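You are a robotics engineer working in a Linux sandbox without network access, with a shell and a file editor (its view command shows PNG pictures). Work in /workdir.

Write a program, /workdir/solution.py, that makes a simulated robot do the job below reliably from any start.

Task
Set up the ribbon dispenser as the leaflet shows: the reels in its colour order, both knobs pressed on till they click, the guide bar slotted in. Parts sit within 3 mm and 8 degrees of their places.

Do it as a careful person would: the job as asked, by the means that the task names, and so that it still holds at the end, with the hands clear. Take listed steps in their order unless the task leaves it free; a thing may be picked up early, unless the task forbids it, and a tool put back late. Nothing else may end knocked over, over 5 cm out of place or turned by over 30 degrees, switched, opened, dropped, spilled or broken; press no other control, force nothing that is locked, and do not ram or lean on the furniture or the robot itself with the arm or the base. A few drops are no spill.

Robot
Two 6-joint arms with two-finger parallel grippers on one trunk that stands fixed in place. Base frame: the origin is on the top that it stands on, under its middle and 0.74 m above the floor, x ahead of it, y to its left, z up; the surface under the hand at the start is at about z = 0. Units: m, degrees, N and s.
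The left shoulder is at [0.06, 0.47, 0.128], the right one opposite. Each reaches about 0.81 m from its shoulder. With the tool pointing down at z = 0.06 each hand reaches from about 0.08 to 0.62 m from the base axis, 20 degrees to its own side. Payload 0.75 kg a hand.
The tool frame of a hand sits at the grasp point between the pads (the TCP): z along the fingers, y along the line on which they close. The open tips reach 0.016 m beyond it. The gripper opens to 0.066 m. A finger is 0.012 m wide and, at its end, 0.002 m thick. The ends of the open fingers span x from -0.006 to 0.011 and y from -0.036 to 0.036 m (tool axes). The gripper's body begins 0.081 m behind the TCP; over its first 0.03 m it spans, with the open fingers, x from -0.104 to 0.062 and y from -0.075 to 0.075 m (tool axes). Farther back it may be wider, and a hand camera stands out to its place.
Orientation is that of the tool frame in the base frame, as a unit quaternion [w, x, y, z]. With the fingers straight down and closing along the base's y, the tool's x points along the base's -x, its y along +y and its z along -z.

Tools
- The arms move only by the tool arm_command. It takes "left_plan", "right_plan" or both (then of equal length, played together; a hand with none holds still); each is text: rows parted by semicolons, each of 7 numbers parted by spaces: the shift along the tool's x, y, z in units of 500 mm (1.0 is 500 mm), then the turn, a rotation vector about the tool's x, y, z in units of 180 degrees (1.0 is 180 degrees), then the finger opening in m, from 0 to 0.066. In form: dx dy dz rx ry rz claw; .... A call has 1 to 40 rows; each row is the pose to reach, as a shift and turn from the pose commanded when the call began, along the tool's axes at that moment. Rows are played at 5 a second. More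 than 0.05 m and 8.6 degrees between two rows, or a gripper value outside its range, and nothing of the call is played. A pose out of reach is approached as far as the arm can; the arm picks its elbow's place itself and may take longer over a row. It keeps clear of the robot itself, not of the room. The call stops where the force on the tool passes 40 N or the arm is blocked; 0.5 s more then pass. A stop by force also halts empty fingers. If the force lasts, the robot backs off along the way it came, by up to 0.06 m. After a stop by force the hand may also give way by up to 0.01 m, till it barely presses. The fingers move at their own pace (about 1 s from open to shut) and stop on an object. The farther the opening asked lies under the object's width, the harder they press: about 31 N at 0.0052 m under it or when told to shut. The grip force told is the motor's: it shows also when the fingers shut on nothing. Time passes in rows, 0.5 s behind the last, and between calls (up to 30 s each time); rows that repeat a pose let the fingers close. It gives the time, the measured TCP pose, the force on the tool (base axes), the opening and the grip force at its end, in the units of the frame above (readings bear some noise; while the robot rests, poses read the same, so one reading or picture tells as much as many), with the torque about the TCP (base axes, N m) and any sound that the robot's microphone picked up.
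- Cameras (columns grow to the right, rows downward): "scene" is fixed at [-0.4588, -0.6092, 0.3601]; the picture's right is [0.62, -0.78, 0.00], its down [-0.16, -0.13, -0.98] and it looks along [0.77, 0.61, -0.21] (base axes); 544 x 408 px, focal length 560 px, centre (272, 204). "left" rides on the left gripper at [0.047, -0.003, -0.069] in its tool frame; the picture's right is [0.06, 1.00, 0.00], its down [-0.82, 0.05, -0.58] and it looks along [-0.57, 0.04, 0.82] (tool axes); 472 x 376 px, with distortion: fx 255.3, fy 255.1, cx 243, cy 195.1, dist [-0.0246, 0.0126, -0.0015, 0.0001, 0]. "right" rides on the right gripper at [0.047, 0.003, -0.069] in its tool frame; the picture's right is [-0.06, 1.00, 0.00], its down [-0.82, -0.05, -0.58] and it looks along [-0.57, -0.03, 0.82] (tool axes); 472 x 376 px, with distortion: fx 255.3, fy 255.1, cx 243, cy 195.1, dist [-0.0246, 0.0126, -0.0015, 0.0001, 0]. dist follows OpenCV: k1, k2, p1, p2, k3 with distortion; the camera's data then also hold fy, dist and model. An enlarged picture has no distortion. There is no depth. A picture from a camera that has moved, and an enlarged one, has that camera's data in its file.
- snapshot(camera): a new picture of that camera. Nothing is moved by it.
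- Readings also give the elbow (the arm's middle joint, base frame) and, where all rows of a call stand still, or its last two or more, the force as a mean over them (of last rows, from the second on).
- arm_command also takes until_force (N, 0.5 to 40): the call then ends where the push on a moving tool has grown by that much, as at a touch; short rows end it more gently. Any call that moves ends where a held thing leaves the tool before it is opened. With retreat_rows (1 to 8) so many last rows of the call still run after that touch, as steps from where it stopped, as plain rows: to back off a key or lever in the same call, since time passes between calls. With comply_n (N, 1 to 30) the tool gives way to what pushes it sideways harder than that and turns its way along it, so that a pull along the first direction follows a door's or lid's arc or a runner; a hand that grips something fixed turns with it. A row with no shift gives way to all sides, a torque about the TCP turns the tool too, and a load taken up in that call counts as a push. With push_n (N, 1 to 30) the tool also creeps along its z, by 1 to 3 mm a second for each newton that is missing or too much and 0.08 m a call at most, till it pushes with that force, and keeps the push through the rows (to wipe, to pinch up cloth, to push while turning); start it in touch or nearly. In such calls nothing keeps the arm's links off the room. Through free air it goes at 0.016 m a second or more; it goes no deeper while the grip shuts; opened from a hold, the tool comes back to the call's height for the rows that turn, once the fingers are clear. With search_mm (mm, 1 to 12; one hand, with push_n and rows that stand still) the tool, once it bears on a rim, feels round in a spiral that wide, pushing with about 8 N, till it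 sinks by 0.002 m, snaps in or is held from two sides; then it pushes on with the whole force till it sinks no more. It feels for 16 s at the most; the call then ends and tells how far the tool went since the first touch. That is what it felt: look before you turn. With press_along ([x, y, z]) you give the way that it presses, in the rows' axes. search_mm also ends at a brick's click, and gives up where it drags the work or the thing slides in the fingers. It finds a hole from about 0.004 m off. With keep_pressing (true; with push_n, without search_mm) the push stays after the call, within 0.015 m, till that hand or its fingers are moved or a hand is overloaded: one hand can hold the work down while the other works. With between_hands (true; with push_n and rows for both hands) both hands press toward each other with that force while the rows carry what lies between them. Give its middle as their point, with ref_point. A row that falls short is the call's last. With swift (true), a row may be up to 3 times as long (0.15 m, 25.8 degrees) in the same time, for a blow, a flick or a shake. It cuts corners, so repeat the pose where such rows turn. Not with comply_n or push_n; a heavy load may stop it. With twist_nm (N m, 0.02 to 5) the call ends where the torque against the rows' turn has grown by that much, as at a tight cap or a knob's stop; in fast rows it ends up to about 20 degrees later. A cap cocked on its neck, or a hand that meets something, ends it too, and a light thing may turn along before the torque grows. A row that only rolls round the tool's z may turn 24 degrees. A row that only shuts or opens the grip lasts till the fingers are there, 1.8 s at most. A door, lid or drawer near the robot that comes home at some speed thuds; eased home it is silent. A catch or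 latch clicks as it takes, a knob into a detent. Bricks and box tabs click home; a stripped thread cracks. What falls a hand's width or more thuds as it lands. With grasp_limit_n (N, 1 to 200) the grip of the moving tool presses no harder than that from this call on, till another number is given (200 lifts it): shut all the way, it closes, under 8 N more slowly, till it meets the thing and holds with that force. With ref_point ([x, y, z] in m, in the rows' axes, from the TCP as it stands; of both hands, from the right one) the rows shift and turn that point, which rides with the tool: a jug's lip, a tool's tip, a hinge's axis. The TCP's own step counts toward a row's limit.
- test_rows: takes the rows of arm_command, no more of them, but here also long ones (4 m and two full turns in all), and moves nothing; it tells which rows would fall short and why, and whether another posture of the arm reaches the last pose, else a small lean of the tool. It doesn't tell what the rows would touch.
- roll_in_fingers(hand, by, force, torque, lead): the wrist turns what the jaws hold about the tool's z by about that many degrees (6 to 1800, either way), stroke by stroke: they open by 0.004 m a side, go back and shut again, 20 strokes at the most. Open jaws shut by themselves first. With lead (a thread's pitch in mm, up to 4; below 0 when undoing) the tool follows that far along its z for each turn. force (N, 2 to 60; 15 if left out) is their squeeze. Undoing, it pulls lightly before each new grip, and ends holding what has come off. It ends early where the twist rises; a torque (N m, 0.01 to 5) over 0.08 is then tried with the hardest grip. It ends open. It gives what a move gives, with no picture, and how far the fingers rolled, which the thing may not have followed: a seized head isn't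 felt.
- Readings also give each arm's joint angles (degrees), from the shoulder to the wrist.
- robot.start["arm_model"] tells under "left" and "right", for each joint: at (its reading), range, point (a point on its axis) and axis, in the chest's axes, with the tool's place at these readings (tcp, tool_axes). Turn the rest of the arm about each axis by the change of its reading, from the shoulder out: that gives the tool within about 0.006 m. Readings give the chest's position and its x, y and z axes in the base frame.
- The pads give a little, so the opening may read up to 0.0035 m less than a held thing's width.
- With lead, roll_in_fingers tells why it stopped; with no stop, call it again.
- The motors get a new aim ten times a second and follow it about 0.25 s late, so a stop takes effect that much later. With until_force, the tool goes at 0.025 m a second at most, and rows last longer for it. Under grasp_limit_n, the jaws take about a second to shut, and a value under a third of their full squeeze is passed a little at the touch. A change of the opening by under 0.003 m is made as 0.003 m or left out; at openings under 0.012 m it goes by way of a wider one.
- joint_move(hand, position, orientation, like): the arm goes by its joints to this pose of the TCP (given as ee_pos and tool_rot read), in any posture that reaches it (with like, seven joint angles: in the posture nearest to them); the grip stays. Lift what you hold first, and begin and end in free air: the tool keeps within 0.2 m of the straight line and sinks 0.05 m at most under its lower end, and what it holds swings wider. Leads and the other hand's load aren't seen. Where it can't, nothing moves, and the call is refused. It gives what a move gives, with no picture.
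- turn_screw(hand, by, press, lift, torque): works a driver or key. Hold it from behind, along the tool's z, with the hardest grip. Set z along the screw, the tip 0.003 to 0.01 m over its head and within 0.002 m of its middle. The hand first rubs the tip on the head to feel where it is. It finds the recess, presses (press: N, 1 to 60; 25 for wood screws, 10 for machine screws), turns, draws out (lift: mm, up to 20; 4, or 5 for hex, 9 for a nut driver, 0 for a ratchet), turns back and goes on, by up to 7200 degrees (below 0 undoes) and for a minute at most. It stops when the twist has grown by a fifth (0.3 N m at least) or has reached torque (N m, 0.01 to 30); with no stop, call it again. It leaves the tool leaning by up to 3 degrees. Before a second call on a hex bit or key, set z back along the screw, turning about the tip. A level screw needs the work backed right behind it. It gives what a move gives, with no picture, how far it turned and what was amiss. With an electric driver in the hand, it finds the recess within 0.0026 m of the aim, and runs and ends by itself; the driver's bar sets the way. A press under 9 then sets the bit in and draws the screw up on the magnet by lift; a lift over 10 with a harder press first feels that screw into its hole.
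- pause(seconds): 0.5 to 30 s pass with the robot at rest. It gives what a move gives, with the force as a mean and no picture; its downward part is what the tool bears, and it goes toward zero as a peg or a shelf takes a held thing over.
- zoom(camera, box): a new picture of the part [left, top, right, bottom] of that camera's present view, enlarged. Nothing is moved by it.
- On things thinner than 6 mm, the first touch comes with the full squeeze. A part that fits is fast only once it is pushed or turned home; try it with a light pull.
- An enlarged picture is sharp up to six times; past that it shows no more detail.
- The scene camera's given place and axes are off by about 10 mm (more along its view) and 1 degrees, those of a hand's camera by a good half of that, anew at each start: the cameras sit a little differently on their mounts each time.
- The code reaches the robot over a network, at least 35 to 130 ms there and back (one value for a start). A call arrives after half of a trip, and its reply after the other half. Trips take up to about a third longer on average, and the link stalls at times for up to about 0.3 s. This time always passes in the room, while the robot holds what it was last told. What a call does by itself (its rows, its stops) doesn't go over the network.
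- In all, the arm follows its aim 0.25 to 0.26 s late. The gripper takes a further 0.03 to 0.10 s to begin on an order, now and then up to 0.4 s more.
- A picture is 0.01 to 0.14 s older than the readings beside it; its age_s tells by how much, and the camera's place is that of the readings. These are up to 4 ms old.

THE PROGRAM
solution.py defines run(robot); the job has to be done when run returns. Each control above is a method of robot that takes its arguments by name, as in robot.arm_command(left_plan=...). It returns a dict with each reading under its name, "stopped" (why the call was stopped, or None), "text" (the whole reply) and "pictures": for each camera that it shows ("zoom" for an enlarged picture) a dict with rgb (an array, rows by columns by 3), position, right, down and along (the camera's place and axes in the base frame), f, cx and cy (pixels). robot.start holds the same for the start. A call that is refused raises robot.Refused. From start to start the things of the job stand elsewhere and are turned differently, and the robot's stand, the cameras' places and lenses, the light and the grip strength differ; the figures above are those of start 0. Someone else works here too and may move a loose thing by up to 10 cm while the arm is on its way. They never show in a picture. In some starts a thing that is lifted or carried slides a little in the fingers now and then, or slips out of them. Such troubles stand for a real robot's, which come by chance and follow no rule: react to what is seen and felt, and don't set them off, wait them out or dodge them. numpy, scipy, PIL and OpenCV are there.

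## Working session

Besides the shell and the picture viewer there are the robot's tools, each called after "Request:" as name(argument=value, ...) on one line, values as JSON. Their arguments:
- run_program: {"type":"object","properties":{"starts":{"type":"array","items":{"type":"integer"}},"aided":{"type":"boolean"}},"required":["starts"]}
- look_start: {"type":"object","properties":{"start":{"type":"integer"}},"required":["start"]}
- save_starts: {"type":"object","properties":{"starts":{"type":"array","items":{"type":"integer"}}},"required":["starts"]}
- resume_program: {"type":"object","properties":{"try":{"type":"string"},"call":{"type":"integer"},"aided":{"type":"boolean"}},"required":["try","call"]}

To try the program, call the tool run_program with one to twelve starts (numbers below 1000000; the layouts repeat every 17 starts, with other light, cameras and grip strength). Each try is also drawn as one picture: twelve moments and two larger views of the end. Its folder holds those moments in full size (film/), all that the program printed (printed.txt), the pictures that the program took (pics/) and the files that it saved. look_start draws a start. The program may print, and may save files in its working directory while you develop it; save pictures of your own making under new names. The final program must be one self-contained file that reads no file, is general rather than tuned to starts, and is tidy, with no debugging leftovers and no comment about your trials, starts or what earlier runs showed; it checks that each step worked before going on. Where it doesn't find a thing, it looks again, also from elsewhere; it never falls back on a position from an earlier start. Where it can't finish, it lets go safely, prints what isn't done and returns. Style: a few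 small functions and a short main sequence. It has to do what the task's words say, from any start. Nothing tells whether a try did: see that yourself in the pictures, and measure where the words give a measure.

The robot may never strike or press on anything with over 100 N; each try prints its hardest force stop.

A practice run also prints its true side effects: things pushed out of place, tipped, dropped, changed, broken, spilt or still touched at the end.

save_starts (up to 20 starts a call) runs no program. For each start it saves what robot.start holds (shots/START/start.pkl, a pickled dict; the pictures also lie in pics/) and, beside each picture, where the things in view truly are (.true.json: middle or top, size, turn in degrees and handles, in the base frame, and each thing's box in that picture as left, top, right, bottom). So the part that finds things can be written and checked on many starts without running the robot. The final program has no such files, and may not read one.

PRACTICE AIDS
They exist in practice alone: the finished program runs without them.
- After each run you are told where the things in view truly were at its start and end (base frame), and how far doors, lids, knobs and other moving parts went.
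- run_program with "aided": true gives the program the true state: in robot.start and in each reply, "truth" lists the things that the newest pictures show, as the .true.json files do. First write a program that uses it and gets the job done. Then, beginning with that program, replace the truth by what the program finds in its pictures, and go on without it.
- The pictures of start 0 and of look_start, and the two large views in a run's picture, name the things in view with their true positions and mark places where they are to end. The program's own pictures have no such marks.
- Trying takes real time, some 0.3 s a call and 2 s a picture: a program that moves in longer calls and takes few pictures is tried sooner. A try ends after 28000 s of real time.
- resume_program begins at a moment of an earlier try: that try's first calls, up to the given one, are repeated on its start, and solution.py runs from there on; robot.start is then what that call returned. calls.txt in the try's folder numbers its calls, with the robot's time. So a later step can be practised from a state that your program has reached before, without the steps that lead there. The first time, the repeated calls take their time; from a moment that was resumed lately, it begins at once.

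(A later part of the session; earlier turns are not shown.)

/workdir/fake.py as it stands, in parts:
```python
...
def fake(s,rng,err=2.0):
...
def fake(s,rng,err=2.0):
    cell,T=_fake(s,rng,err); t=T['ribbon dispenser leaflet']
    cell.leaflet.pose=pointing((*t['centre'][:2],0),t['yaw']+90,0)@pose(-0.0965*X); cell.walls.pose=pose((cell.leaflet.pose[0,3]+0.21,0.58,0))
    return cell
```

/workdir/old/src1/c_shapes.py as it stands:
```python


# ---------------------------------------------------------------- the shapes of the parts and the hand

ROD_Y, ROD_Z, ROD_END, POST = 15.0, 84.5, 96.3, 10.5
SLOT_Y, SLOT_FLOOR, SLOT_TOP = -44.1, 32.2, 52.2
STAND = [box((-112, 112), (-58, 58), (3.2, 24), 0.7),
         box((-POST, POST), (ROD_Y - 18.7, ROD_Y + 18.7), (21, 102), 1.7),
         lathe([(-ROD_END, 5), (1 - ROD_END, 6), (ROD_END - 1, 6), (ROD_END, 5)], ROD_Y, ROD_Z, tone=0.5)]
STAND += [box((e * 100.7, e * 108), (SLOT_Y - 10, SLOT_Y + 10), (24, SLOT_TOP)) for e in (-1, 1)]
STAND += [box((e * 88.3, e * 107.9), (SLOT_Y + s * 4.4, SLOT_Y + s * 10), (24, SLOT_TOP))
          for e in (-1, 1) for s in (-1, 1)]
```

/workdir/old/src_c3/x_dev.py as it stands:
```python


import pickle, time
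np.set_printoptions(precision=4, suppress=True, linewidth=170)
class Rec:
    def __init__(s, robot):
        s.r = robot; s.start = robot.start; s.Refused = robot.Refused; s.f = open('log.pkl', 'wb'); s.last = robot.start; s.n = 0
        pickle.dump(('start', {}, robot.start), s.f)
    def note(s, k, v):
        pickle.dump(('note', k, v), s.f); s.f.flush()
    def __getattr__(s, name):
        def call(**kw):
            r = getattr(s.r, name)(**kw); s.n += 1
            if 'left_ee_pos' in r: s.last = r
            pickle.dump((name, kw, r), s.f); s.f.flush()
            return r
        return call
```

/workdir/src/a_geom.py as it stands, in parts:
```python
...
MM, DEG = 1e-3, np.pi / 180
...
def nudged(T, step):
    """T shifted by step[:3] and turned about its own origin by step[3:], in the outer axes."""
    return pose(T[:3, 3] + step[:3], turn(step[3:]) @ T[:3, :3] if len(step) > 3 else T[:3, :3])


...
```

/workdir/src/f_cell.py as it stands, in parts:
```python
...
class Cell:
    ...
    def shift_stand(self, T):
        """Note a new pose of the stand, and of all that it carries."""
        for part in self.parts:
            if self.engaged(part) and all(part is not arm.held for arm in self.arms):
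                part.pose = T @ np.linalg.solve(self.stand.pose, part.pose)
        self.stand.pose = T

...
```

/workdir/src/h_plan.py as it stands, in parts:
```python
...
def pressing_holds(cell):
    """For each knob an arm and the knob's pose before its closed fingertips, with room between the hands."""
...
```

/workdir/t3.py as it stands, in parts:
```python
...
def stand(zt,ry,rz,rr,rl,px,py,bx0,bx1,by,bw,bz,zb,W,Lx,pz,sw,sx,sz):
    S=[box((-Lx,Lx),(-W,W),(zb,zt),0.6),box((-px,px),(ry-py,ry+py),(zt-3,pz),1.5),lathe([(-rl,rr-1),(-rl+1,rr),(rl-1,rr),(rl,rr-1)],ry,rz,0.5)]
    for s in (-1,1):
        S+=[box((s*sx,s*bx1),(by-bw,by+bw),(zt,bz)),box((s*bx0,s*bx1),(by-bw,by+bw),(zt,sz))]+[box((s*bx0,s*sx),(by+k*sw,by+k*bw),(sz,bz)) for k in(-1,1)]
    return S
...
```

```bash
cd /workdir && ls runs | tail -14; ls runs/030_start154; cat runs/030_start154/printed.txt; grep -n "FINGER_BALLS\|HAND_BALLS\|LEAFLET" src/*.py | head -20; sed -n 1,118p src/c_shapes.py
```

```text
029_start147
029_start148
030_start136
030_start142
030_start149
030_start150
030_start151
030_start152
030_start153
030_start154
030_start155
030_start156
030_start157
030_start158
calls.txt
film.png
printed.txt
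solution.py
Trying again: the two knobs cannot be pressed at once
Trying again: the two knobs cannot be pressed at once
Trying again: the two knobs cannot be pressed at once
Trying again: the two knobs cannot be pressed at once
Trying again: the two knobs cannot be pressed at once
Trying again: the two knobs cannot be pressed at once
Trying again: the two knobs cannot be pressed at once
Trying again: the two knobs cannot be pressed at once
Trying again: the two knobs cannot be pressed at once
Trying again: the two knobs cannot be pressed at once
Trying again: the two knobs cannot be pressed at once
The dispenser is set up.
src/c_shapes.py:55:LEAFLET = [Solid(apply(PAGE, box((0, 1), (-210, 210), (0, 300)).points))]
src/c_shapes.py:56:LEAFLET_HULL = Solid(np.vstack([LEAFLET[0].points, box((0, 193), (-210, 210), (0, 1)).points]))
src/c_shapes.py:74:FINGER_BALLS = np.array([(3 - 0.04 * t + k * (4 + 0.14 * t), side * (0.7 + 0.26 * t), 16 - t, 1 + 0.185 * t)
src/c_shapes.py:76:HAND_BALLS = np.array([(x, y, -96, 16) for x in (-14, 17) for y in range(-60, 61, 20)]
src/e_arm.py:119:        apart = np.outer(np.sign(FINGER_BALLS[:, 1]), [0, (opening or self.width) / 2, 0, 0])
src/e_arm.py:120:        hand = np.vstack([FINGER_BALLS + apart, HAND_BALLS])
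src/f_cell.py:13:        self.leaflet = Thing('leaflet', LEAFLET, wood, [LEAFLET_HULL])


# ---------------------------------------------------------------- the colours and shapes of things

def wood(rgb):
    return ramp((rgb[..., 0] - rgb[..., 2]) / (rgb[..., 0] + rgb[..., 2] + 20), -0.08, 0.35)


def bluish(rgb):
    return ramp(wood(rgb), 0.17, 0.12)


def black(rgb):
    return ramp(rgb.max(-1), 110, 45)


def hued(first, last, pale, full):
    """The tone of a colour with a hue between two angles and a saturation over pale, or better full."""
    def tone(rgb):
        hue, saturation, value = cv2.split(cv2.cvtColor(rgb, cv2.COLOR_RGB2HSV))
        beyond = np.abs((hue - (first + last) / 2 + 180) % 360 - 180) - (last - first) / 2
        return ramp(beyond, 2, -2) * ramp(saturation * value / (value + 12), pale, full)
    return tone


def brown(rgb):
    redness = np.log(rgb + 15) @ [1, -1.12, 0.12]
    return 0.8 * hued(10, 34, 0.25, 0.45)(rgb) * ramp(redness, 0.23, 0.33) + 0.2 * ramp(redness, -0.06, 0.06)


COLOURS = {'red': hued(-13, 10, 0.35, 0.6), 'yellow': hued(38.5, 70, 0.25, 0.55), 'green': hued(85, 175, 0.2, 0.45),
           'blue': hued(205, 240, 0.3, 0.55), 'purple': hued(255, 291, 0.2, 0.45), 'pink': hued(296, 347, 0.15, 0.35)}

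ROD_Y, ROD_Z, ROD_END, POST, REEL_PITCH, KNOB_X = 15.0, 84.5, 96.3, 10.5, 23.5, 94.5
SLOT_Y, SLOT_FLOOR, SLOT_TOP = -44.1, 32.2, 52.2
STAND = [box((-112, 112), (-58, 58), (3.2, 24), 0.7),
         box((-POST, POST), (ROD_Y - 18.7, ROD_Y + 18.7), (21, 102), 1.7),
         lathe([(-ROD_END, 5), (1 - ROD_END, 6), (ROD_END - 1, 6), (ROD_END, 5)], ROD_Y, ROD_Z, tone=0.5)]
STAND += [box((e * 100.7, e * 108), (SLOT_Y - 10, SLOT_Y + 10), (24, SLOT_TOP)) for e in (-1, 1)]
STAND += [box((e * 88.3, e * 107.9), (SLOT_Y + s * 4.4, SLOT_Y + s * 10), (24, SLOT_TOP))
          for e in (-1, 1) for s in (-1, 1)]
REEL = [lathe([(-9.5, 25), (9.5, 25)]), lathe([(-11.05, 7.5), (11.05, 7.5)], sides=20, tone=0.5)]
REEL += [lathe([(e * 9.5, 27), (e * 11, 27)], tone=0, end_tone=1) for e in (-1, 1)]
REEL_HULL = lathe([(-11, 27), (11, 27)], sides=24)
KNOB = [lathe([(-11.4, 9.3), (-10.2, 12.55), (-7.65, 14), (10.4, 14), (11.4, 13)]),
        lathe([(0, 7.3), (11.45, 7.3)], sides=20, tone=0.5)]
HOLE = [lathe([(11.3, 7.3), (11.4, 7.3)], tone=0.5)]
BAR = [box((-100, 100), (-3, 3), (-13, 13))]
BAR += [box((e * 99.9, e * 100), (-3, 3), (-13, 13)) for e in (-1, 1)] * 2  # so that the short ends count in a fit
BAR += [box((n * REEL_PITCH - 9.35, n * REEL_PITCH + 9.35), (-3.02, 3.02), (1.7, 4.7), tone=0.5)
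        for n in (-3, -2, -1, 1, 2, 3)]
BOARD = [box((-135, 135), (-110, 110), (0, 15))]
RAILS = [box((-105, 105), (s * 50, s * 92), (0, 19)) for s in (-1, 1)]
PAGE = pose(0.005 * Z, turn(Y * 30 * DEG))
LEAFLET = [Solid(apply(PAGE, box((0, 1), (-210, 210), (0, 300)).points))]
LEAFLET_HULL = Solid(np.vstack([LEAFLET[0].points, box((0, 193), (-210, 210), (0, 1)).points]))
TABLE = [box((-900, 900), (-900, 900), (-99, 0))]
WALLS = [box((-1500, 99), (0, 99), (0, 1500)), box((0, 99), (-1500, 99), (0, 1500))]
TRUNK = [box((-48, 48), (-48, 48), (-30, 110), 25),
         Solid(box((-30, 30), (-30, 30), (0, 900)).points @ [X, Y, Z - 0.2 * X])]
TRUNK += [box((-150, 165), (s * 365, s * 575), (-60, 110), 55) for s in (-1, 1)]


def fingers(opening, *levels, grown=0.0):
    """The two fingers between two levels, given in mm from their tips."""
    corners = [(x, y, 16 - t) for t in levels for x in (-2 - 0.334 * t - grown, 8.2 + 0.195 * t + grown)
               for y in (0.4 + 0.087 * t - grown, 1 + 0.463 * t + grown)]
    return [Solid((np.array(corners) * MM + Y * opening / 2) * [1, side, 1]) for side in (-1, 1)]


FINGER_MASKS = {side: Solid(np.array([(x, side * y, 17.5) for x in (-3, 9.5) for y in (-0.8, 2.5)]
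                                     + [(x, side * y, -60) for x in (-28, 34) for y in (5, 29)]) * MM)
                for side in (-1, 1)}
FINGER_BALLS = np.array([(3 - 0.04 * t + k * (4 + 0.14 * t), side * (0.7 + 0.26 * t), 16 - t, 1 + 0.185 * t)
                         for t in (1, 5, 11, 19, 30, 45, 68) for k in (-1, 0, 1) for side in (-1, 1)]) * MM
HAND_BALLS = np.array([(x, y, -96, 16) for x in (-14, 17) for y in range(-60, 61, 20)]
                      + [(x, y, z, 20) for x, z in ((-65, -119), (-90, -110)) for y in (-10, 10)]
                      + [(49, 0, -73, 16), (0, 0, -135, 38), (0, 0, -170, 38)]) * MM


class Thing:
    """Something on the table: its solids as seen, its hulls as kept clear of, its colour and its pose."""

    def __init__(self, name, solids, tone=None, hulls=None, T=None):
        self.name, self.solids, self.tone, self.hulls, self.pose = name, solids, tone, hulls or solids, T
        self.radius = max(length(hull.points).max() for hull in self.hulls)

    def hides(self, eye, points):
        eye, rays = apply(inv(self.pose), eye), (points - eye) @ self.pose[:3, :3]
        hidden = length(np.cross(unit(rays), eye)) < self.radius
        hidden[hidden] = np.any([hull.hit(eye, rays[hidden])[0] < 1 for hull in self.hulls], 0)
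        return hidden

    def clearance(self, balls):
        rough = length(balls[:, :3] - self.pose[:3, 3]) - self.radius - balls[:, 3]
        if rough.min() > 0.04:
            return rough.min()
        near = balls[rough <= 0.04]
        points = apply(inv(self.pose), near[:, :3])
        return min((hull.distance(points) - near[:, 3]).min() for hull in self.hulls)


class Part(Thing):
    """A thing to be fitted. holds are poses that it may have in the hand, turns those that leave it the same.

    It goes to its seat on the stand along way, by depth mm from the first touch, and may stop slack mm short."""

    def __init__(self, name, solids, tone, hull, spots, pitches, rolls, flips):
        super().__init__(name, solids, tone, [hull])
        half, self.width, self.rest = hull.points.max(0) * [1, 2, 1]
        self.balls = np.array([(x * max(half - self.rest, 0), 0, 0, self.rest + MM) for x in np.linspace(-1, 1, 9)])
        self.holds = [pose(np.array([3, 0, depth]) * MM, turn(Y * pitch * DEG))
                      @ pose(along * MM * X, turn(Z * yaw * DEG) @ turn(X * np.pi))
                      for (depth, along), pitch, yaw in product(spots, pitches, (0, 180)[:3 - len(flips)])]
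        self.turns = np.array([pose(R=turn(Z * flip * DEG) @ turn(X * roll * DEG)) for flip in flips for roll in rolls])
        self.round, self.flips, self.opening = len(rolls) > 1, len(flips), min(1.3 * self.width + 0.007, 0.065)
        self.freedom = np.array([1, 1, self.round, self.round, self.round, 1])
        self.seat, self.way, self.depth, self.slack, self.failed_holds = None, None, None, None, []
```

View /workdir/runs/030_start154/film.png

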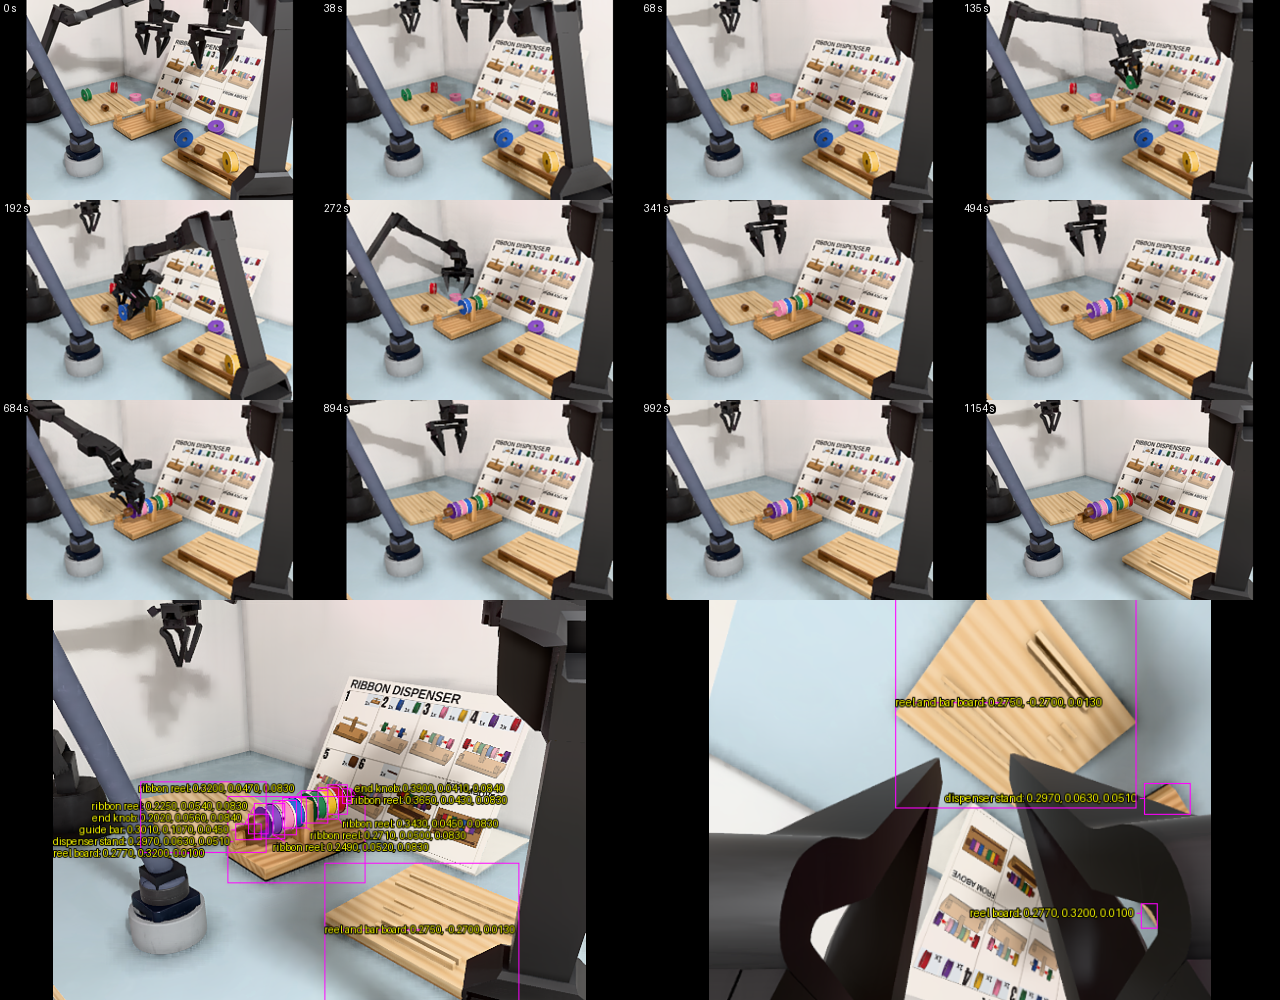

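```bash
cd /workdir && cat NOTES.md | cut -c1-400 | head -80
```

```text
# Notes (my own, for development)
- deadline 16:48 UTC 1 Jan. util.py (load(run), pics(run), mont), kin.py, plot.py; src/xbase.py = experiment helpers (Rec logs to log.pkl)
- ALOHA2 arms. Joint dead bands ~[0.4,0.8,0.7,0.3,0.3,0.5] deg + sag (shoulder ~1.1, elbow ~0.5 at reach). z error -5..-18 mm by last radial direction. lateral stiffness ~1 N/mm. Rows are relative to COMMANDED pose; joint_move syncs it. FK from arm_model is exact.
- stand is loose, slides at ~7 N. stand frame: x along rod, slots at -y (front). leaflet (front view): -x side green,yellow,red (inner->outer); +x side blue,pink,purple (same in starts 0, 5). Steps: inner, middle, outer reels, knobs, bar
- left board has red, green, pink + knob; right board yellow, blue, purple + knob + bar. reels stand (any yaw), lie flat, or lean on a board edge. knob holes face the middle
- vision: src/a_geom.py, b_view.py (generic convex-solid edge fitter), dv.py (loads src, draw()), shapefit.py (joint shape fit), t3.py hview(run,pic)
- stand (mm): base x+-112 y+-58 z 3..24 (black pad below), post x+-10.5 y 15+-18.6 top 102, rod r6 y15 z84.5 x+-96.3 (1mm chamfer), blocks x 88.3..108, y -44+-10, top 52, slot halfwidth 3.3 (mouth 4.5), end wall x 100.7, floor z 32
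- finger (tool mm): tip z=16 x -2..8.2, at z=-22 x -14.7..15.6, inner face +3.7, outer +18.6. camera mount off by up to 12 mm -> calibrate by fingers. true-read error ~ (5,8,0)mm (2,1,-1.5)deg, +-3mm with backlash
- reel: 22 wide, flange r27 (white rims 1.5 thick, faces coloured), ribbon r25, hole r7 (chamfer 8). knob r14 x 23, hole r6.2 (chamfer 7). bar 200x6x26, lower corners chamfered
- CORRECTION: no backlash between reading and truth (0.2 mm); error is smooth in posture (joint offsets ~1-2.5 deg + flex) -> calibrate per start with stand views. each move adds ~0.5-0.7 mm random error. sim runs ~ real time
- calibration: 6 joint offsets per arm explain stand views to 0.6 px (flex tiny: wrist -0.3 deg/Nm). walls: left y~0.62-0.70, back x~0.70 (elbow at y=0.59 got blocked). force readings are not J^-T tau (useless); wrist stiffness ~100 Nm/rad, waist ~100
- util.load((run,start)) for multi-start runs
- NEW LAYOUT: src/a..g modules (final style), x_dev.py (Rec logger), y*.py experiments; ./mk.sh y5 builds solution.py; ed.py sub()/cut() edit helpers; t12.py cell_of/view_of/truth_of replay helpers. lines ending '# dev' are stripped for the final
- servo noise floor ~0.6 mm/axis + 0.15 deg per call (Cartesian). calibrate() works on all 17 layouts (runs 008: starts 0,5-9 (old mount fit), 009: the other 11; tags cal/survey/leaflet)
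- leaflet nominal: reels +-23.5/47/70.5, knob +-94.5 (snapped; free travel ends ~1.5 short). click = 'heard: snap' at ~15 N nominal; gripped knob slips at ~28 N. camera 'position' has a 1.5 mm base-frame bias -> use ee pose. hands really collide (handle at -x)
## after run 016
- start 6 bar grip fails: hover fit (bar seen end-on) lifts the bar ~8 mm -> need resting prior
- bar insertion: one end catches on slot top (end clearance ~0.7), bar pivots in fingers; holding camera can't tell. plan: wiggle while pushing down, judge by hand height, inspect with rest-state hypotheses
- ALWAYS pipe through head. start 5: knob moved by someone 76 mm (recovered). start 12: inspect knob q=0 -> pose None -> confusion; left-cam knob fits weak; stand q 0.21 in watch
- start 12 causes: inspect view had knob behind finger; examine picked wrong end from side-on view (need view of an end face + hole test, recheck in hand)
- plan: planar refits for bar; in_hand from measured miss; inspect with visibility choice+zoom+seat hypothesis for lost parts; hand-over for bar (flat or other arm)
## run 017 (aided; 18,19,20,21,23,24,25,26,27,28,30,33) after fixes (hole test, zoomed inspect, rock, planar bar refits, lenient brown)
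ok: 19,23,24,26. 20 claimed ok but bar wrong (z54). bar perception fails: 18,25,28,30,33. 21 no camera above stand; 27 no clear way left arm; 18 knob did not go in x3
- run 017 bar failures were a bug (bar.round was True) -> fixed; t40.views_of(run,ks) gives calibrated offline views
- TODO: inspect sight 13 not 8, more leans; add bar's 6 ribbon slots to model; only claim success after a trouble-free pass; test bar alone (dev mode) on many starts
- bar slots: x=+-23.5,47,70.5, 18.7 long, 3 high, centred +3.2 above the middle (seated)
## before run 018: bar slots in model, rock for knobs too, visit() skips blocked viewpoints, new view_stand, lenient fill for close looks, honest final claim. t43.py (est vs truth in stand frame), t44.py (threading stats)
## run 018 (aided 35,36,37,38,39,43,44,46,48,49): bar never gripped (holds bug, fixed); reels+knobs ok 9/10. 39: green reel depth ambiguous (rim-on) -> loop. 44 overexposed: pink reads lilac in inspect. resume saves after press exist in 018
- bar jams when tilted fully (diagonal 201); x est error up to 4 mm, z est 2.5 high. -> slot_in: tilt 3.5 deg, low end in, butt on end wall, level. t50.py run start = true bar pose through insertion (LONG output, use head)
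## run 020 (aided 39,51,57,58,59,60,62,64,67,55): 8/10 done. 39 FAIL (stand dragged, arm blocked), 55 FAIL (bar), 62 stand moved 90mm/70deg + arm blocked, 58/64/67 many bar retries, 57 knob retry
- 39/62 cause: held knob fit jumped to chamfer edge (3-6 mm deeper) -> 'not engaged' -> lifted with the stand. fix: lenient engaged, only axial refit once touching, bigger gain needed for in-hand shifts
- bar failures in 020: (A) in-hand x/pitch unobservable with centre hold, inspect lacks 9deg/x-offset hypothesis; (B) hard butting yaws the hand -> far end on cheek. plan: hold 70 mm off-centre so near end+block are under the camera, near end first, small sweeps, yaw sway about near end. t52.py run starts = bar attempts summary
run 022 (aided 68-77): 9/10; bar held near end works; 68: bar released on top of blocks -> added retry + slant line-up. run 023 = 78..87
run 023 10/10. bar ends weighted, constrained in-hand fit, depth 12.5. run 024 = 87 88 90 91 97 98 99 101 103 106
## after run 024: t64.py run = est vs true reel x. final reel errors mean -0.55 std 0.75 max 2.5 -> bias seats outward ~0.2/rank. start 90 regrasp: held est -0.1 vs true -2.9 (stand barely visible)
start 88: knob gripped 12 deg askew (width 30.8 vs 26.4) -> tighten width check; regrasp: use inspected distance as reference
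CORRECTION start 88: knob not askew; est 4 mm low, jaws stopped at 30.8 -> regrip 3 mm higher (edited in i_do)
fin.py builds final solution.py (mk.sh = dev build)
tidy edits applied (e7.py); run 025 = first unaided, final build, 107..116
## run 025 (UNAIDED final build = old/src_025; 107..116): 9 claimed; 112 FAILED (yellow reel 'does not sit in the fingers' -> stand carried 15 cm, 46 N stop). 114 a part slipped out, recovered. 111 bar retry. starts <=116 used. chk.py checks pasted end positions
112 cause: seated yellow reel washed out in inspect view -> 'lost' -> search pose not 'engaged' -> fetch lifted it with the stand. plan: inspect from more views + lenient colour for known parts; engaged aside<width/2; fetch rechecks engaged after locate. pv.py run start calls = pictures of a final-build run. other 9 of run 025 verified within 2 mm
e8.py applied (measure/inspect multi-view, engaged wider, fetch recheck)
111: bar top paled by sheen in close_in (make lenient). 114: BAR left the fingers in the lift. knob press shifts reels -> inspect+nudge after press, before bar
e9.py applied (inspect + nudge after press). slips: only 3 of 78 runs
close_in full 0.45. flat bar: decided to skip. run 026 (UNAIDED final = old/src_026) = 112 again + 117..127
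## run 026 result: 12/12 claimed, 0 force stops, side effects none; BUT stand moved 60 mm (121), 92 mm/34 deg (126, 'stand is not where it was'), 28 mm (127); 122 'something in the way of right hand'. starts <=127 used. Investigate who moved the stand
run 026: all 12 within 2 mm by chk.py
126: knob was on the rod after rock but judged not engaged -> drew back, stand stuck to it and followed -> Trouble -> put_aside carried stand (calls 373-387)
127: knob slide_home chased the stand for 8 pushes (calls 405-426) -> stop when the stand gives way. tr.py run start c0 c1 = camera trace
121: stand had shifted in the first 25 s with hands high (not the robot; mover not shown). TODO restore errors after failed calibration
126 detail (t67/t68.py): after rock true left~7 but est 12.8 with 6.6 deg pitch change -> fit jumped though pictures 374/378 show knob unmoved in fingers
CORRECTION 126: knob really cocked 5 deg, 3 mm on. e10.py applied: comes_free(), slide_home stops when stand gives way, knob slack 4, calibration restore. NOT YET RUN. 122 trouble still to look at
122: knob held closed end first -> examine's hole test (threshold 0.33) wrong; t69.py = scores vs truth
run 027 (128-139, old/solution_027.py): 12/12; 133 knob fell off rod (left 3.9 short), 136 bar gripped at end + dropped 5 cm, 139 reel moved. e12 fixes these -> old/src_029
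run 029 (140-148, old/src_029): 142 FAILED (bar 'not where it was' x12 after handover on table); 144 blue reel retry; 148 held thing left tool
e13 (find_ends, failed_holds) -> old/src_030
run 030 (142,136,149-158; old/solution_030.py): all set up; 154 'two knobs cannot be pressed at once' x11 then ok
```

```bash
cd /workdir && cat src/g_see.py
```

```text
# ---------------------------------------------------------------- finding things

CELL = 0.004
GROUND = np.stack(np.meshgrid(np.arange(-0.1, 0.76, CELL), np.arange(-0.68, 0.72, CELL), 0, indexing='ij'), -1)[:, :, 0]


def overhead(views, thing, height):
    """A map of a thing's colour on a level, as the mean of all the views that show each place."""
    points = GROUND + height * Z
    tones = np.array([sample(view.tone(thing.tone), view.project(points)) for view in views])
    some, plan = tones.max(0) > 0.3, np.zeros(points.shape[:2], np.float32)
    weights = np.array([view.shows(points[some], thing) * (view.eye[2] / length(points[some] - view.eye)) ** 4
                        for view in views])
    plan[some] = (weights * tones[:, some]).sum(0) / (weights.sum(0) + 0.2)
    return plan


def rectangles(plan, size, count, rim=0.016):
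    """The poses, best first, at which a rectangle of that size stands out most from its rim on a map."""
    span = int((length(np.array(size)) / 2 + rim) / CELL) + 1
    x, y = np.mgrid[-span:span + 1, -span:span + 1] * CELL
    yaws, scores = np.radians(np.arange(0, 180, 4)), []
    for yaw in yaws:
        out = np.maximum(np.abs(x * np.cos(yaw) + y * np.sin(yaw)) - size[0] / 2,
                         np.abs(y * np.cos(yaw) - x * np.sin(yaw)) - size[1] / 2)
        inside, around = out <= 0, (out > 0) & (out < rim)
        kernel = inside / inside.sum() - around / around.sum()
        scores.append(cv2.filter2D(plan, -1, kernel, borderType=cv2.BORDER_CONSTANT))
    score, which = np.max(scores, 0), np.argmax(scores, 0)
    for _ in range(count):
        at = np.unravel_index(score.argmax(), score.shape)
        yield pose(GROUND[at], turn(Z * yaws[which[at]]))
        score[length(GROUND - GROUND[at]) < 0.03] = -1


def swung(view, T, angle):
    """Likely nudges of a thing at T, as it appears when the wrist is off by about that many degrees."""
    return spread(4, angle, lever=T[:3, 3] - apply(view.camera @ inv(view.arm.mount), -HAND * Z))


def search_stand(views, stand, tilt):
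    plan = overhead(views, stand, 0.02) * (length(GROUND - [0.28, 0.05, 0]) < 0.3)
    guesses = [T @ pose(R=turn(Z * flip)) for T in rectangles(plan, (0.228, 0.122), 4) for flip in (0, np.pi)]
    return best_of(fit(views, stand, T, spread((6, 6, 3 * tilt), (tilt, tilt, 2))) for T in guesses)


def sighting(view, thing, T):
    """Where a thing's edge points lie in a picture: the points in its own frame, their pixels and their normals."""
    points, normals, _ = outline(view, thing, T, 50)
    return view, thing, apply(inv(T), points), view.project(points), normals


def sight_stand(cell):
    """Look at the stand from several sides with each hand."""
    sightings = []
    for arm in cell.arms:
        guess, before = pose((0.28, 0.05, 0)), len(sightings)
        for yaw, lean, sway in ((0, 15, 0), (-65, 30, -15), (-130, 10, 15), (0, 38, 0), (130, 25, -15), (65, 10, 20)):
            poses = (viewpoint(arm, apply(guess, 0.04 * Z), 0.36 / np.cos(np.hypot(more, sway) * DEG), yaw, more, sway)
                     for more in range(lean, 60, 5))
            if visit(cell, arm, poses):
                view = arm.look()
                quality, T = fit([view], cell.stand, guess, swung(view, guess, 2.5))
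                if quality < 0.55:
                    quality, T = search_stand([view], cell.stand, 3)
                quality, T = fit([view], cell.stand, T, spread(4, 1.5))
                if quality > 0.5:
                    guess = T
                    sightings.append(sighting(view, cell.stand, T))
        if len(sightings) < before + 3:
            raise Trouble(f'the {arm.side} camera did not see the stand often enough')
    cell.stand.pose = guess
    return sightings


def calibrate(cell, sightings):
    """Find the errors of the joints' readings and the cameras' mounts with which all sightings agree."""
    def misses(x):
        for arm, (errors, shift) in zip(cell.arms, x[:24].reshape(2, 2, 6)):
            arm.errors, arm.mount = errors, nudged(pose(), shift) @ arm.first_mount
        for thing, (*place, yaw) in zip(things, x[24:].reshape(-1, 3)):
            thing.pose = pose((*place, 0), turn(Z * yaw))
        found = [x[:24] / likely]
        for view, thing, points, pixels, normals in sightings:
            relocate(view)
            found.append(((view.project(apply(thing.pose, points)) - pixels) * normals).sum(1) / 2)
        return np.concatenate(found)

    things = list({thing: 0 for _, thing, *_ in sightings})
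    likely = np.tile(np.r_[[2 * DEG] * 6, np.diag(spread(0.6, 0.4))], 2)
    start = [np.r_[arm.errors, np.zeros(6)] for arm in cell.arms]
    start += [(*thing.pose[:2, 3], np.arctan2(thing.pose[1, 0], thing.pose[0, 0])) for thing in things]
    result = least_squares(misses, np.concatenate(start), loss='soft_l1', x_scale=0.01, ftol=1e-4)
    log('calibration', len(sightings), result.fun[24:].std().round(2))  # dev
    if np.mean(np.abs(misses(result.x)) > 2) > 0.1:
        misses(np.concatenate(start))  # takes the errors back
        raise Trouble('the sightings do not agree')


def relocate(view):
    view.camera = chain(view.arm.shoulder, view.arm.true(view.read))[0] @ view.arm.mount


def balance(arm, views):
    """Set a camera's colour gains so that the commonest colour, the table's, comes out as its bluish grey."""
    points, views = GROUND[::3, ::3].reshape(-1, 3), [view for view in views if view.arm is arm]
    colours = [sample(view.rgb, view.project(points)[None])[0, view.shows(points)] for view in views]
    logs = np.log(5 + np.vstack(colours))
    counts = cv2.GaussianBlur(np.histogram2d(*(logs[:, ::2] - logs[:, 1:2]).T, 100, [(-0.5, 0.5)] * 2)[0], (0, 0), 1.5)
    red, blue = np.array(np.unravel_index(counts.argmax(), counts.shape)) / 100 - 0.495
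    gains = np.exp([-0.07 - red, 0, 0.04 - blue], dtype=np.float32)
    arm.gains = arm.gains * gains
    for view in views:
        view.rgb *= gains


def find_board(cell, arm, views):
    """Add the board on an arm's side to the cell. Returns sightings of it."""
    board, own = Thing('board', BOARD, wood, BOARD + RAILS), [view for view in views if view.arm is arm]
    guesses = rectangles(np.minimum(overhead(own, board, 0.015), 0.7) ** 2, (0.27, 0.22), 4)
    quality, T = best_of(fit(own, board, T, spread((10, 10, 2), (0.5, 0.5, 2))) for T in guesses)
    if quality < 0.25:
        return []
    board.pose = T
    cell.things.append(board)
    fits = [fit([view], board, T, swung(view, T, 1)) for view in views]
    return [sighting(view, board, seen) for view, (quality, seen) in zip(views, fits) if quality > 0.6]


def find_leaflet(views, leaflet):
    guesses = [pose((x, y, 0)) for x in np.arange(0.38, 0.6, 0.04) for y in np.arange(-0.08, 0.2, 0.08)]
    _, T = best_of(fit(views, leaflet, T, spread((20, 25, 2), (0.3, 0.3, 3))) for T in guesses)
    return best_of(fit(views, leaflet, nudged(T, np.r_[off, 0]), spread(5, 0.5))
                   for off in product((-0.01, 0.01), repeat=2))


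def find_walls(views, leaflet):
    """The corner of the room: the leaflet stands at the back wall, and the table's colour ends at the left one."""
    wide = (overhead(views, Thing('table', TABLE, bluish), 0) > 0.4).sum(0) > 25
    return pose((leaflet.pose[0, 3] + 0.21, GROUND[0, wide, 1].max(initial=0.58), 0))


def read_order(view, leaflet, reels):
    """The reels from left to right as the leaflet's picture from above has them, its guide bar being in front."""
    _, T = fit([view], leaflet, leaflet.pose, spread(3, 0.5))
    page = np.stack(np.meshgrid(0, np.arange(-110, -206, -1), np.arange(30, 100), indexing='ij'), -1)[0] * MM
    points = apply(T @ PAGE, page)
    plans = [sample(view.tone(reel.tone), view.project(points)) * view.shows(points, leaflet) for reel in reels]
    rows = np.array([cv2.GaussianBlur(plan, (0, 0), 3).max(1) for plan in plans])
    if rows.max(1).min() > 0.3 and np.diff(np.sort(rows.argmax(1))).min() > 5:
        return [reels[i] for i in np.argsort(rows.argmax(1))]


def blobs(views, part, size, count):
    """Places, best first, where a patch of a part's colour and about that size stands out."""
    heights = (0.013, 0.028, 0.043, ROD_Z * MM)
    plans = [overhead(views, part, height) for height in heights]
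    scores = np.array([cv2.GaussianBlur(plan, (0, 0), 0.3 * size / CELL)
                       - 0.7 * cv2.GaussianBlur(plan, (0, 0), size / CELL) for plan in plans])
    for _ in range(count):
        level, *at = np.unravel_index(scores.argmax(), scores.shape)
        if scores.max() > 0.1:
            yield GROUND[*at] + heights[level] * Z
        scores[:, length(GROUND - GROUND[*at]) < 0.6 * size] = 0


def filled(views, part, T):
    """How much of a part's outline at the pose T is filled with its colour."""
    points = apply(T, np.vstack([part.hulls[0].points * share for share in (0.2, 0.4, 0.6, 0.8)]))
    tones = [sample(view.tone(part.tone), view.project(points)[None])[0, view.shows(points, part)] for view in views]
    return np.concatenate(tones).sum() / (sum(map(len, tones)) + 3)


def weigh(views, part, guess, nudges, full=1.0):
    """Fit a part in the nearest views. Returns how well its edges and its colour agree with them, and its pose.

    full is the share of its colour that is enough."""
    views = [view for view in views if view.shows(apply(guess, part.hulls[0].points), part).any()]
    views = sorted(views, key=lambda view: length(view.eye - guess[:3, 3]))[:4]
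    quality, T = fit(views, part, guess, nudges)
    T = T @ pose(R=turn(-X * rotvec(guess[:3, :3].T @ T[:3, :3])))
    return quality and quality * ramp(filled(views, part, T), 0, full), T


def pointing(place, yaw, rise):
    return pose(place, turn(Z * yaw * DEG) @ turn(Y * -rise * DEG))


def guess_bar(views, bar):
    """Poses of the bar on its edge, on a board or on the table."""
    for height in (0.028, 0.013):
        for T in rectangles(overhead(views, bar, height), (0.2, 0.016), 2):
            yield weigh(views, bar, pose(height * Z) @ T, spread(6, 2) * bar.freedom)[1]


def guess_round(views, part):
    axes = [(yaw, 0) for yaw in range(0, 180, 30)] + [(yaw, 50) for yaw in range(0, 360, 60)] + [(0, 90)]
    for place in blobs(views, part, 1.5 * part.radius, 8):
        yield best_of(weigh(views, part, pointing(place, *axis), spread(5, 12)) for axis in axes)[1]


def search(cell, views, part):
    """Look for a part wherever there is room for it, however it lies."""
    found = []
    for guess in (guess_round if part.round else guess_bar)(views, part):
        quality, T = weigh(views, part, guess, spread(2, 5 if part.round else 1) * part.freedom)
        if cell.clearance(np.r_[T[:3, 3], 0][None]) > (0.005 if part.round else -0.004):
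            found.append((quality, T))
        if best_of(found)[0] > (0.35 if part.round else 0.6):
            break
    return best_of(found)


SURVEY = ((0.42, 0.38, 0.31, 0, 12), (0.26, 0.25, 0.32, 0, 15), (0.33, 0.2, 0.32, -90, 8),
          (0.38, 0.35, 0.32, -90, 14), (0.36, 0.46, 0.32, -90, 16))
SECOND_SURVEY = ((0.46, 0.44, 0.3, -45, 10), (0.42, 0.3, 0.32, 30, -10), (0.27, 0.14, 0.3, -30, 10),
                 (0.2, 0.16, 0.3, -120, 0), (0.27, 0.36, 0.3, -150, 10))


def look_around(cell, spots):
    views = []
    park(cell, *cell.arms)
    for spot in spots:
        travel(cell, {arm: mirrored(arm, *spot) for arm in cell.arms})
        views += [arm.look() for arm in cell.arms]
    return views


def follow(views, part, rise=0):
    """Find a part again near where it was, about rise mm higher or lower. Returns whether it is there."""
    if part.pose is None:
        return False
    quality, T = weigh(views, part, part.pose, spread((6, 6, rise), 4) * part.freedom, 0.75)
    if quality > 0.35:
        part.pose = T
    return quality > 0.35


def find_parts(cell, views, parts):
    """Note where the parts are, with no pose for those that the views do not show."""
    lost = [part for part in parts if not follow(views, part)]
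    for part in lost:
        part.pose = None
    for part in lost:
        quality, T = search(cell, views, part)
        log('found', part.name, '%.2f' % quality, T is not None and T[:3, [3, 0]].T.ravel())  # dev
        part.pose = T if quality > 0.2 else None


def see_stand(cell, view, slack):
    """Find the stand again within about slack mm, if enough of it is in the view."""
    if len(outline(view, cell.stand, cell.stand.pose)[0]) < 60:
        return
    quality, T = fit([view], cell.stand, cell.stand.pose, spread(slack, slack / 3))
    log('  stand', '%.2f' % quality, (gap(cell.stand.pose, T) / U6).round(1), show=[(cell.stand, T)])  # dev
    if quality < 0.25:
        raise Trouble('the stand is not where it was')
    cell.shift_stand(T)


def get_bearings(cell):
    """Calibrate the arms and the cameras, and find everything on the table."""
    sightings = sight_stand(cell)
    calibrate(cell, sightings)
    views = look_around(cell, SURVEY)
    for arm in cell.arms:
        balance(arm, views)
    calibrate(cell, sightings + [seen for arm in cell.arms for seen in find_board(cell, arm, views)])
    quality, cell.leaflet.pose = find_leaflet(views, cell.leaflet)
    if quality < 0.2:
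        raise Trouble('the leaflet was not found')
    cell.walls.pose, cell.unseen.pose = find_walls(views, cell.leaflet), None
    find_parts(cell, views, [*cell.reels, cell.bar, *cell.knobs])


def looks_at(cell, point, distance, angles):
    """Views of a point at each set of viewpoint angles that an arm can take up, the nearest arm first."""
    for angle in angles:
        for arm in sorted(cell.arms, key=lambda arm: length(arm.shoulder - point)):
            if visit(cell, arm, [viewpoint(arm, point, distance, *angle)]):
                yield arm.look()
                break


def find_ends(view, bar):
    """Settle where the bar is along its length. Its long edges fit anywhere, so the length of edge explained counts."""
    nudges = spread(6, 4) * bar.freedom
    fits = [weigh([view], bar, bar.pose @ pose(along * MM * X), nudges, 0.45) for along in range(-45, 46, 15)]
    _, bar.pose = best_of(((quality - 0.2) * len(outline(view, bar, T, 9999)[0]), T) for quality, T in fits)


def locate(cell, part):
    """Look at a loose part and its neighbours from close by, as they may have rolled or been moved."""
    views, angles = [], [(0, 15, 0), (-60, 0, -20), (60, 0, 20), (0, 40, 0), (0, -20, 0)]
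    for view in looks_at(cell, part.pose[:3, 3], 0.27, angles):
        views.append(view)
        seen = [loose for loose in cell.parts if not cell.engaged(loose) and follow([view], loose)]
        if follow([view.arm.zoom(view, part.pose[:3, 3], part.radius + 0.018)], part, 5) or part in seen:
            if not part.round:
                find_ends(view, part)
            return
    find_parts(cell, views, [part])
    if part.pose is None:
        raise Trouble(f'the {part.name} is gone from where it was')


def view_stand(cell, wanted):
    """A view of the whole stand from above, leaning toward its front by about the wanted degrees."""
    middle = apply(cell.stand.pose, 0.06 * Z)
    for lean, sway in product(sorted((42, 30, 18, 0, -15), key=lambda lean: abs(lean - wanted)), (0, 15, -15)):
        facing = cell.stand.pose[:3, :3] @ turn(np.array([lean, sway, 0]) * DEG)
        for arm in sorted(cell.arms, key=lambda arm: length(arm.tool[:3, 3] - middle)):
            if visit(cell, arm, (sighted(arm, middle, distance, facing @ turn(Z * yaw * DEG), 12)
                                 for distance, yaw in product((0.29, 0.26, 0.33), (90, -90)))):
                return arm.zoom(arm.look(), middle, 0.115)
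    raise Trouble('no camera gets above the stand')


def stops(cell, part):
    """Poses in which a part may have stopped on its way to its seat, apart from those that others take up."""
    if part.round:
        others = [other.pose for other in cell.parts if other is not part and other.pose is not None]
        poses = [cell.short_of_seat(part, far) for far in np.arange(0, part.depth, 4)]
        return [T for T in poses if all(length((T - other)[:3, 3]) > 0.014 for other in others)]
    return [cell.short_of_seat(part, far) @ pose(along * MM * X, turn(Y * tilt))
            for far, tilt in ((0, 0), (5, 0.05), (5, -0.05), (10, 0.1), (10, -0.1), (20, 0))
            for along in ((0, -8, 8) if far > 5 else [0])]


def measure(cell, view, part):
    """Note where a part sits on the stand. Returns whether the view shows it there."""
    expected = part.round and part.pose is not None
    full = 0.45 if expected and part in cell.reels else 0.75  # glare pales a ribbon
    nudges = spread(0.7 + np.abs(part.way) + 2 * X * (not part.round), 0.5, cell.stand.pose)
    fits = [weigh([view], part, T, nudges, full) for T in stops(cell, part) if filled([view], part, T) > 0.4 * full]
    quality, T = best_of((quality * (1 - 0.12 * ramp(np.hypot(*cell.off_seat(part, T)), 2, 5)), T)
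                         for quality, T in fits)
    shown = quality > (0.15 if expected else 0.25)
    if shown:
        part.pose = T
    log('  inspect', part.name, '%.2f' % quality, shown and np.round(cell.off_seat(part), 1), show=[(part, T)])  # dev
    return shown


def inspect(cell):
    """Measure the parts on the stand and look there for those that are missing, from several sides if need be."""
    parts = [part for part in cell.parts if part.pose is None or cell.engaged(part)]
    for lean in (30, 18, 42):
        view = view_stand(cell, lean)
        see_stand(cell, view, 3)
        parts = [part for part in parts if not measure(cell, view, part)]
        if not parts:
            break
    for part in parts:
        part.pose = None


def examine(cell, knob):
    """Make out which way a knob's hole faces, from a close look at one of its ends."""
    place, axes = knob.pose[:3, 3], [(yaw, 0) for yaw in range(0, 360, 30)] + [(0, 90), (0, -90)]
    angles = [(0, 40, 0), (90, 0, 35), (-90, 0, -35), (0, -25, 0), (0, 20, 25), (0, 20, -25)]
    for view in looks_at(cell, place, 0.19, angles):
        views = [view.arm.zoom(view, place, 0.03)]
        _, T = best_of(weigh(views, knob, pointing(place, *axis), spread(4, 10)) for axis in axes)
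        away, facing = sorted((weigh(views, knob, T @ pose(R=turn(Z * flip)), spread(2, 5)) for flip in (0, np.pi)),
                              key=lambda end: end[1][:3, 0] @ (view.eye - place))
        views[0].things = []
        hole, _ = fit(views, Thing('hole', HOLE, brown), facing[1], spread(0.3, 1))
        evidence = hole + facing[0] - away[0] - 0.45
        quality, T = facing if evidence > 0 else away
        log('  examine %.2f %.2f hole %.2f' % (facing[0], away[0], hole), T[:3, 0] @ unit(view.eye - place), show=[(knob, T)])  # dev
        if quality > 0.4 and abs(evidence) > 0.1 and abs(T[:3, 0] @ unit(view.eye - place)) > 0.3:
            knob.pose = T
            return
    raise Trouble('the hole of the knob was not found')


def read_leaflet(cell):
    """Give each part its seat on the stand, the reels in the leaflet's order."""
    def on_rod(part, end, x, slack):
        part.seat = pose(np.array([end * x, ROD_Y, ROD_Z]) * MM, turn(Z * np.pi * (end > 0)))
        part.way, part.depth, part.slack = -end * X, ROD_END + 11.2 - x, slack

    picture = apply(cell.leaflet.pose @ PAGE, (0, -0.155, 0.06))
    views = looks_at(cell, picture, 0.3, [(-40, 40, -20), (-40, 30, 0), (0, 45, -30), (0, 20, 0)])
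    order = next(filter(None, (read_order(view, cell.leaflet, cell.reels) for view in views)), None)
    if order is None:
        raise Trouble('the leaflet could not be read')
    for end, reels, knob in zip((-1, 1), (order[2::-1], order[3:]), cell.knobs):
        on_rod(knob, end, KNOB_X, 3)
        for rank, reel in enumerate(reels):
            on_rod(reel, end, (REEL_PITCH + 0.15) * (rank + 1), 0.9)  # a hair outward, as later parts push inward
    cell.bar.seat = pose(np.array([0, SLOT_Y, SLOT_FLOOR + 13]) * MM)
    cell.bar.way, cell.bar.depth, cell.bar.slack = -Z, SLOT_TOP - SLOT_FLOOR, 2
    cell.reels.sort(key=lambda reel: abs(reel.seat[0, 3]))


def look_again(cell, spots):
    """Look over the whole table for the stand and the loose parts."""
    views, T = look_around(cell, spots), cell.stand.pose
    level = pointing(T[:3, 3] * [1, 1, 0], np.arctan2(T[1, 0], T[0, 0]) / DEG, 0)
    cell.shift_stand(best_of([fit(views, cell.stand, level, spread((6, 6, 1), (0.3, 0.3, 2))),
                              search_stand(views, cell.stand, 0.3)])[1])
    inspect(cell)
    find_parts(cell, views, [part for part in (*cell.reels, cell.bar, *cell.knobs) if not cell.engaged(part)])
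```

```bash
cd /workdir && cat src/x_dev.py mk.sh ed.py; cat res.py | head -40
```

```text
import pickle, time, traceback
np.set_printoptions(precision=3, suppress=True, linewidth=170)
U6 = np.r_[[MM] * 3, [DEG] * 3]
class Rec:
    it = None
    def __init__(s, robot):
        s.r = robot; s.start = robot.start; s.Refused = robot.Refused; s.f = open('log.pkl', 'wb'); s.last = robot.start; s.n = 0; s.np = len(robot.start.get('pictures', {})) - 1
        s.t = open('log.txt', 'w'); Rec.it = s
        pickle.dump(('start', {}, robot.start), s.f)
    def note(s, k, v):
        pickle.dump(('note', k, v), s.f); s.f.flush()
    def __getattr__(s, name):
        def call(**kw):
            r = getattr(s.r, name)(**kw); s.n += 1; s.np += len(r.get('pictures', {}))
            if 'left_ee_pos' in r: s.last = r
            pickle.dump((name, kw, r), s.f); s.f.flush()
            for line in r['text'].splitlines():
                if any(w in line.lower() for w in ('sound', 'click', 'thud', 'heard')): log('  SOUND', line[:200])
            return r
        return call
def log(*a, show=None):
    s = Rec.it; print('%4.0fs c%d p%d' % (s.last['time_s'], s.n, s.np), *a, file=s.t, flush=True)
    if show: s.note('show', (s.np, [(t.name, T) for t, T in show]))
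_look = Arm.look
def look(self, *a, **k):
    v = _look(self, *a, **k); Rec.it.note('view', (Rec.it.np, dict(camera=v.camera, gains=self.gains, masks=[m.pose for m in v.masks], tool=self.tool, things=[(t.name, t.pose) for t in self.things])))
    return v
Arm.look = look
def save(cell):
    Rec.it.note('cell', (Rec.it.n, dict(arms=[{k: v for k, v in vars(a).items() if k not in ('robot', 'things', 'held')} for a in cell.arms],
        things=[{k: v for k, v in vars(t).items() if k in ('name', 'pose', 'seat', 'way', 'depth', 'slack')} for t in cell.things])))
    log('SAVE')
def restore(robot):
    import base64, zlib
    d = pickle.loads(zlib.decompress(base64.b64decode(STATE)))
    def init(self, robot, side, things):
        vars(self).update(d['arms'][side == 'right'], robot=robot, things=things, held=None)
    Arm.__init__ = init; cell = Cell(robot)
    cell.things += [Thing('board', BOARD, wood, BOARD + RAILS) for t in d['things'] if t['name'] == 'board']
    for t, v in zip(cell.things, d['things']): vars(t).update(v)
    cell.reels.sort(key=lambda reel: abs(reel.seat[0, 3]))
    return cell
def begin(robot):
    robot = Rec(robot)
    if 'STATE' in globals(): return restore(robot)
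    return Cell(robot)
_zoom = Arm.zoom
def zoom(self, view, *a):
    v = _zoom(self, view, *a)
    if v is not view: Rec.it.note('view', (Rec.it.np, dict(camera=v.camera, gains=self.gains, masks=[m.pose for m in v.masks], tool=self.tool, things=[(t.name, t.pose) for t in self.things])))
    return v
Arm.zoom = zoom
#!/bin/bash
# usage: mk.sh [experiment]
cd /workdir; cat src/[a-w]_*.py src/x_dev.py ${1:+src/$1.py} > solution.py; python -c "import ast;ast.parse(open('/workdir/solution.py').read())"
def sub(f,*pairs):
    f='/workdir/src/'+f+'.py'; s=open(f).read()
    for a,b in zip(pairs[::2],pairs[1::2]):
        assert s.count(a)==1,(f,s.count(a),a[:70]); s=s.replace(a,b)
    open(f,'w').write(s)
def cut(f,start,end,new):
    f='/workdir/src/'+f+'.py'; s=open(f).read(); assert s.count(start)==1,(f,s.count(start),start); a=s.index(start); b=s.index(end,a+1) if end else len(s)
    open(f,'w').write(s[:a]+new+s[b:])
"""res.py run start [call] exp : build solution.py resuming from the cell saved at that call (lists saves without a call)"""
from util import *
import sys, base64, zlib, subprocess
run=(int(sys.argv[1]),int(sys.argv[2])); S={v[0]:v[1] for n,kw,v in load(run) if n=='note' and kw=='cell'}
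if len(sys.argv)<4: print(list(S)); sys.exit()
subprocess.run(['./mk.sh',sys.argv[4]])
open('solution.py','a').write('\nSTATE=%r\nCALL=%d\n'%(base64.b64encode(zlib.compress(pickle.dumps(S[int(sys.argv[3])]))),int(sys.argv[3])))
```

```bash
cd /workdir && cat > t81.py <<'EOF'
from fake import *
from multiprocessing import Pool
def one(s):
    rng=np.random.default_rng(s); out=[]
    for k in range(10):
        cell=fake(s,rng,1.5)
        T=cell.stand.pose
        cell.shift_stand(nudged(T,np.r_[rng.normal(size=2)*0.008*(k>0),0,0,0,rng.normal()*3*DEG*(k>0)]))
        try:
            h=pressing_holds(cell)
            out.append('%d/%d'%tuple(round(np.degrees(np.arcsin(abs(x[1][2,0])))) for x in h))
        except Trouble as e: out.append('FAIL')
    return s,out
if __name__=='__main__':
    with Pool(4) as p:
        for s,o in p.imap(one,range(17)): print(s,*o)
EOF
nproc; time python3 t81.py 2>&1 | head -30
```

```text
2
0 45/45 45/45 45/45 45/40 45/45 45/45 45/45 45/45 45/45 45/45
1 20/40 20/40 20/40 20/40 20/40 20/40 20/35 FAIL 20/45 20/45
2 45/45 40/45 45/45 40/45 45/45 40/45 35/40 45/40 45/40 35/35
3 25/35 20/35 25/35 25/30 20/40 30/40 25/35 25/40 20/35 20/35
4 45/35 45/40 45/35 45/30 45/30 45/40 45/30 45/35 45/30 45/30
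multiprocessing.pool.RemoteTraceback: 
"""
Traceback (most recent call last):
  File "/workdir/t81.py", line 6, in one
    cell=fake(s,rng,1.5)
  File "/workdir/fake.py", line 28, in fake
    cell,T=_fake(s,rng,err); t=T['ribbon dispenser leaflet']
                               ~^^^^^^^^^^^^^^^^^^^^^^^^^^^^
KeyError: 'ribbon dispenser leaflet'
"""

The above exception was the direct cause of the following exception:

Traceback (most recent call last):
  File "/workdir/t81.py", line 16, in <module>
    for s,o in p.imap(one,range(17)): print(s,*o)
               ~~~~~~^^^^^^^^^^^^^^^
KeyError: 'ribbon dispenser leaflet'
real	0m11.641s
user	0m20.970s
sys	0m0.396s
```

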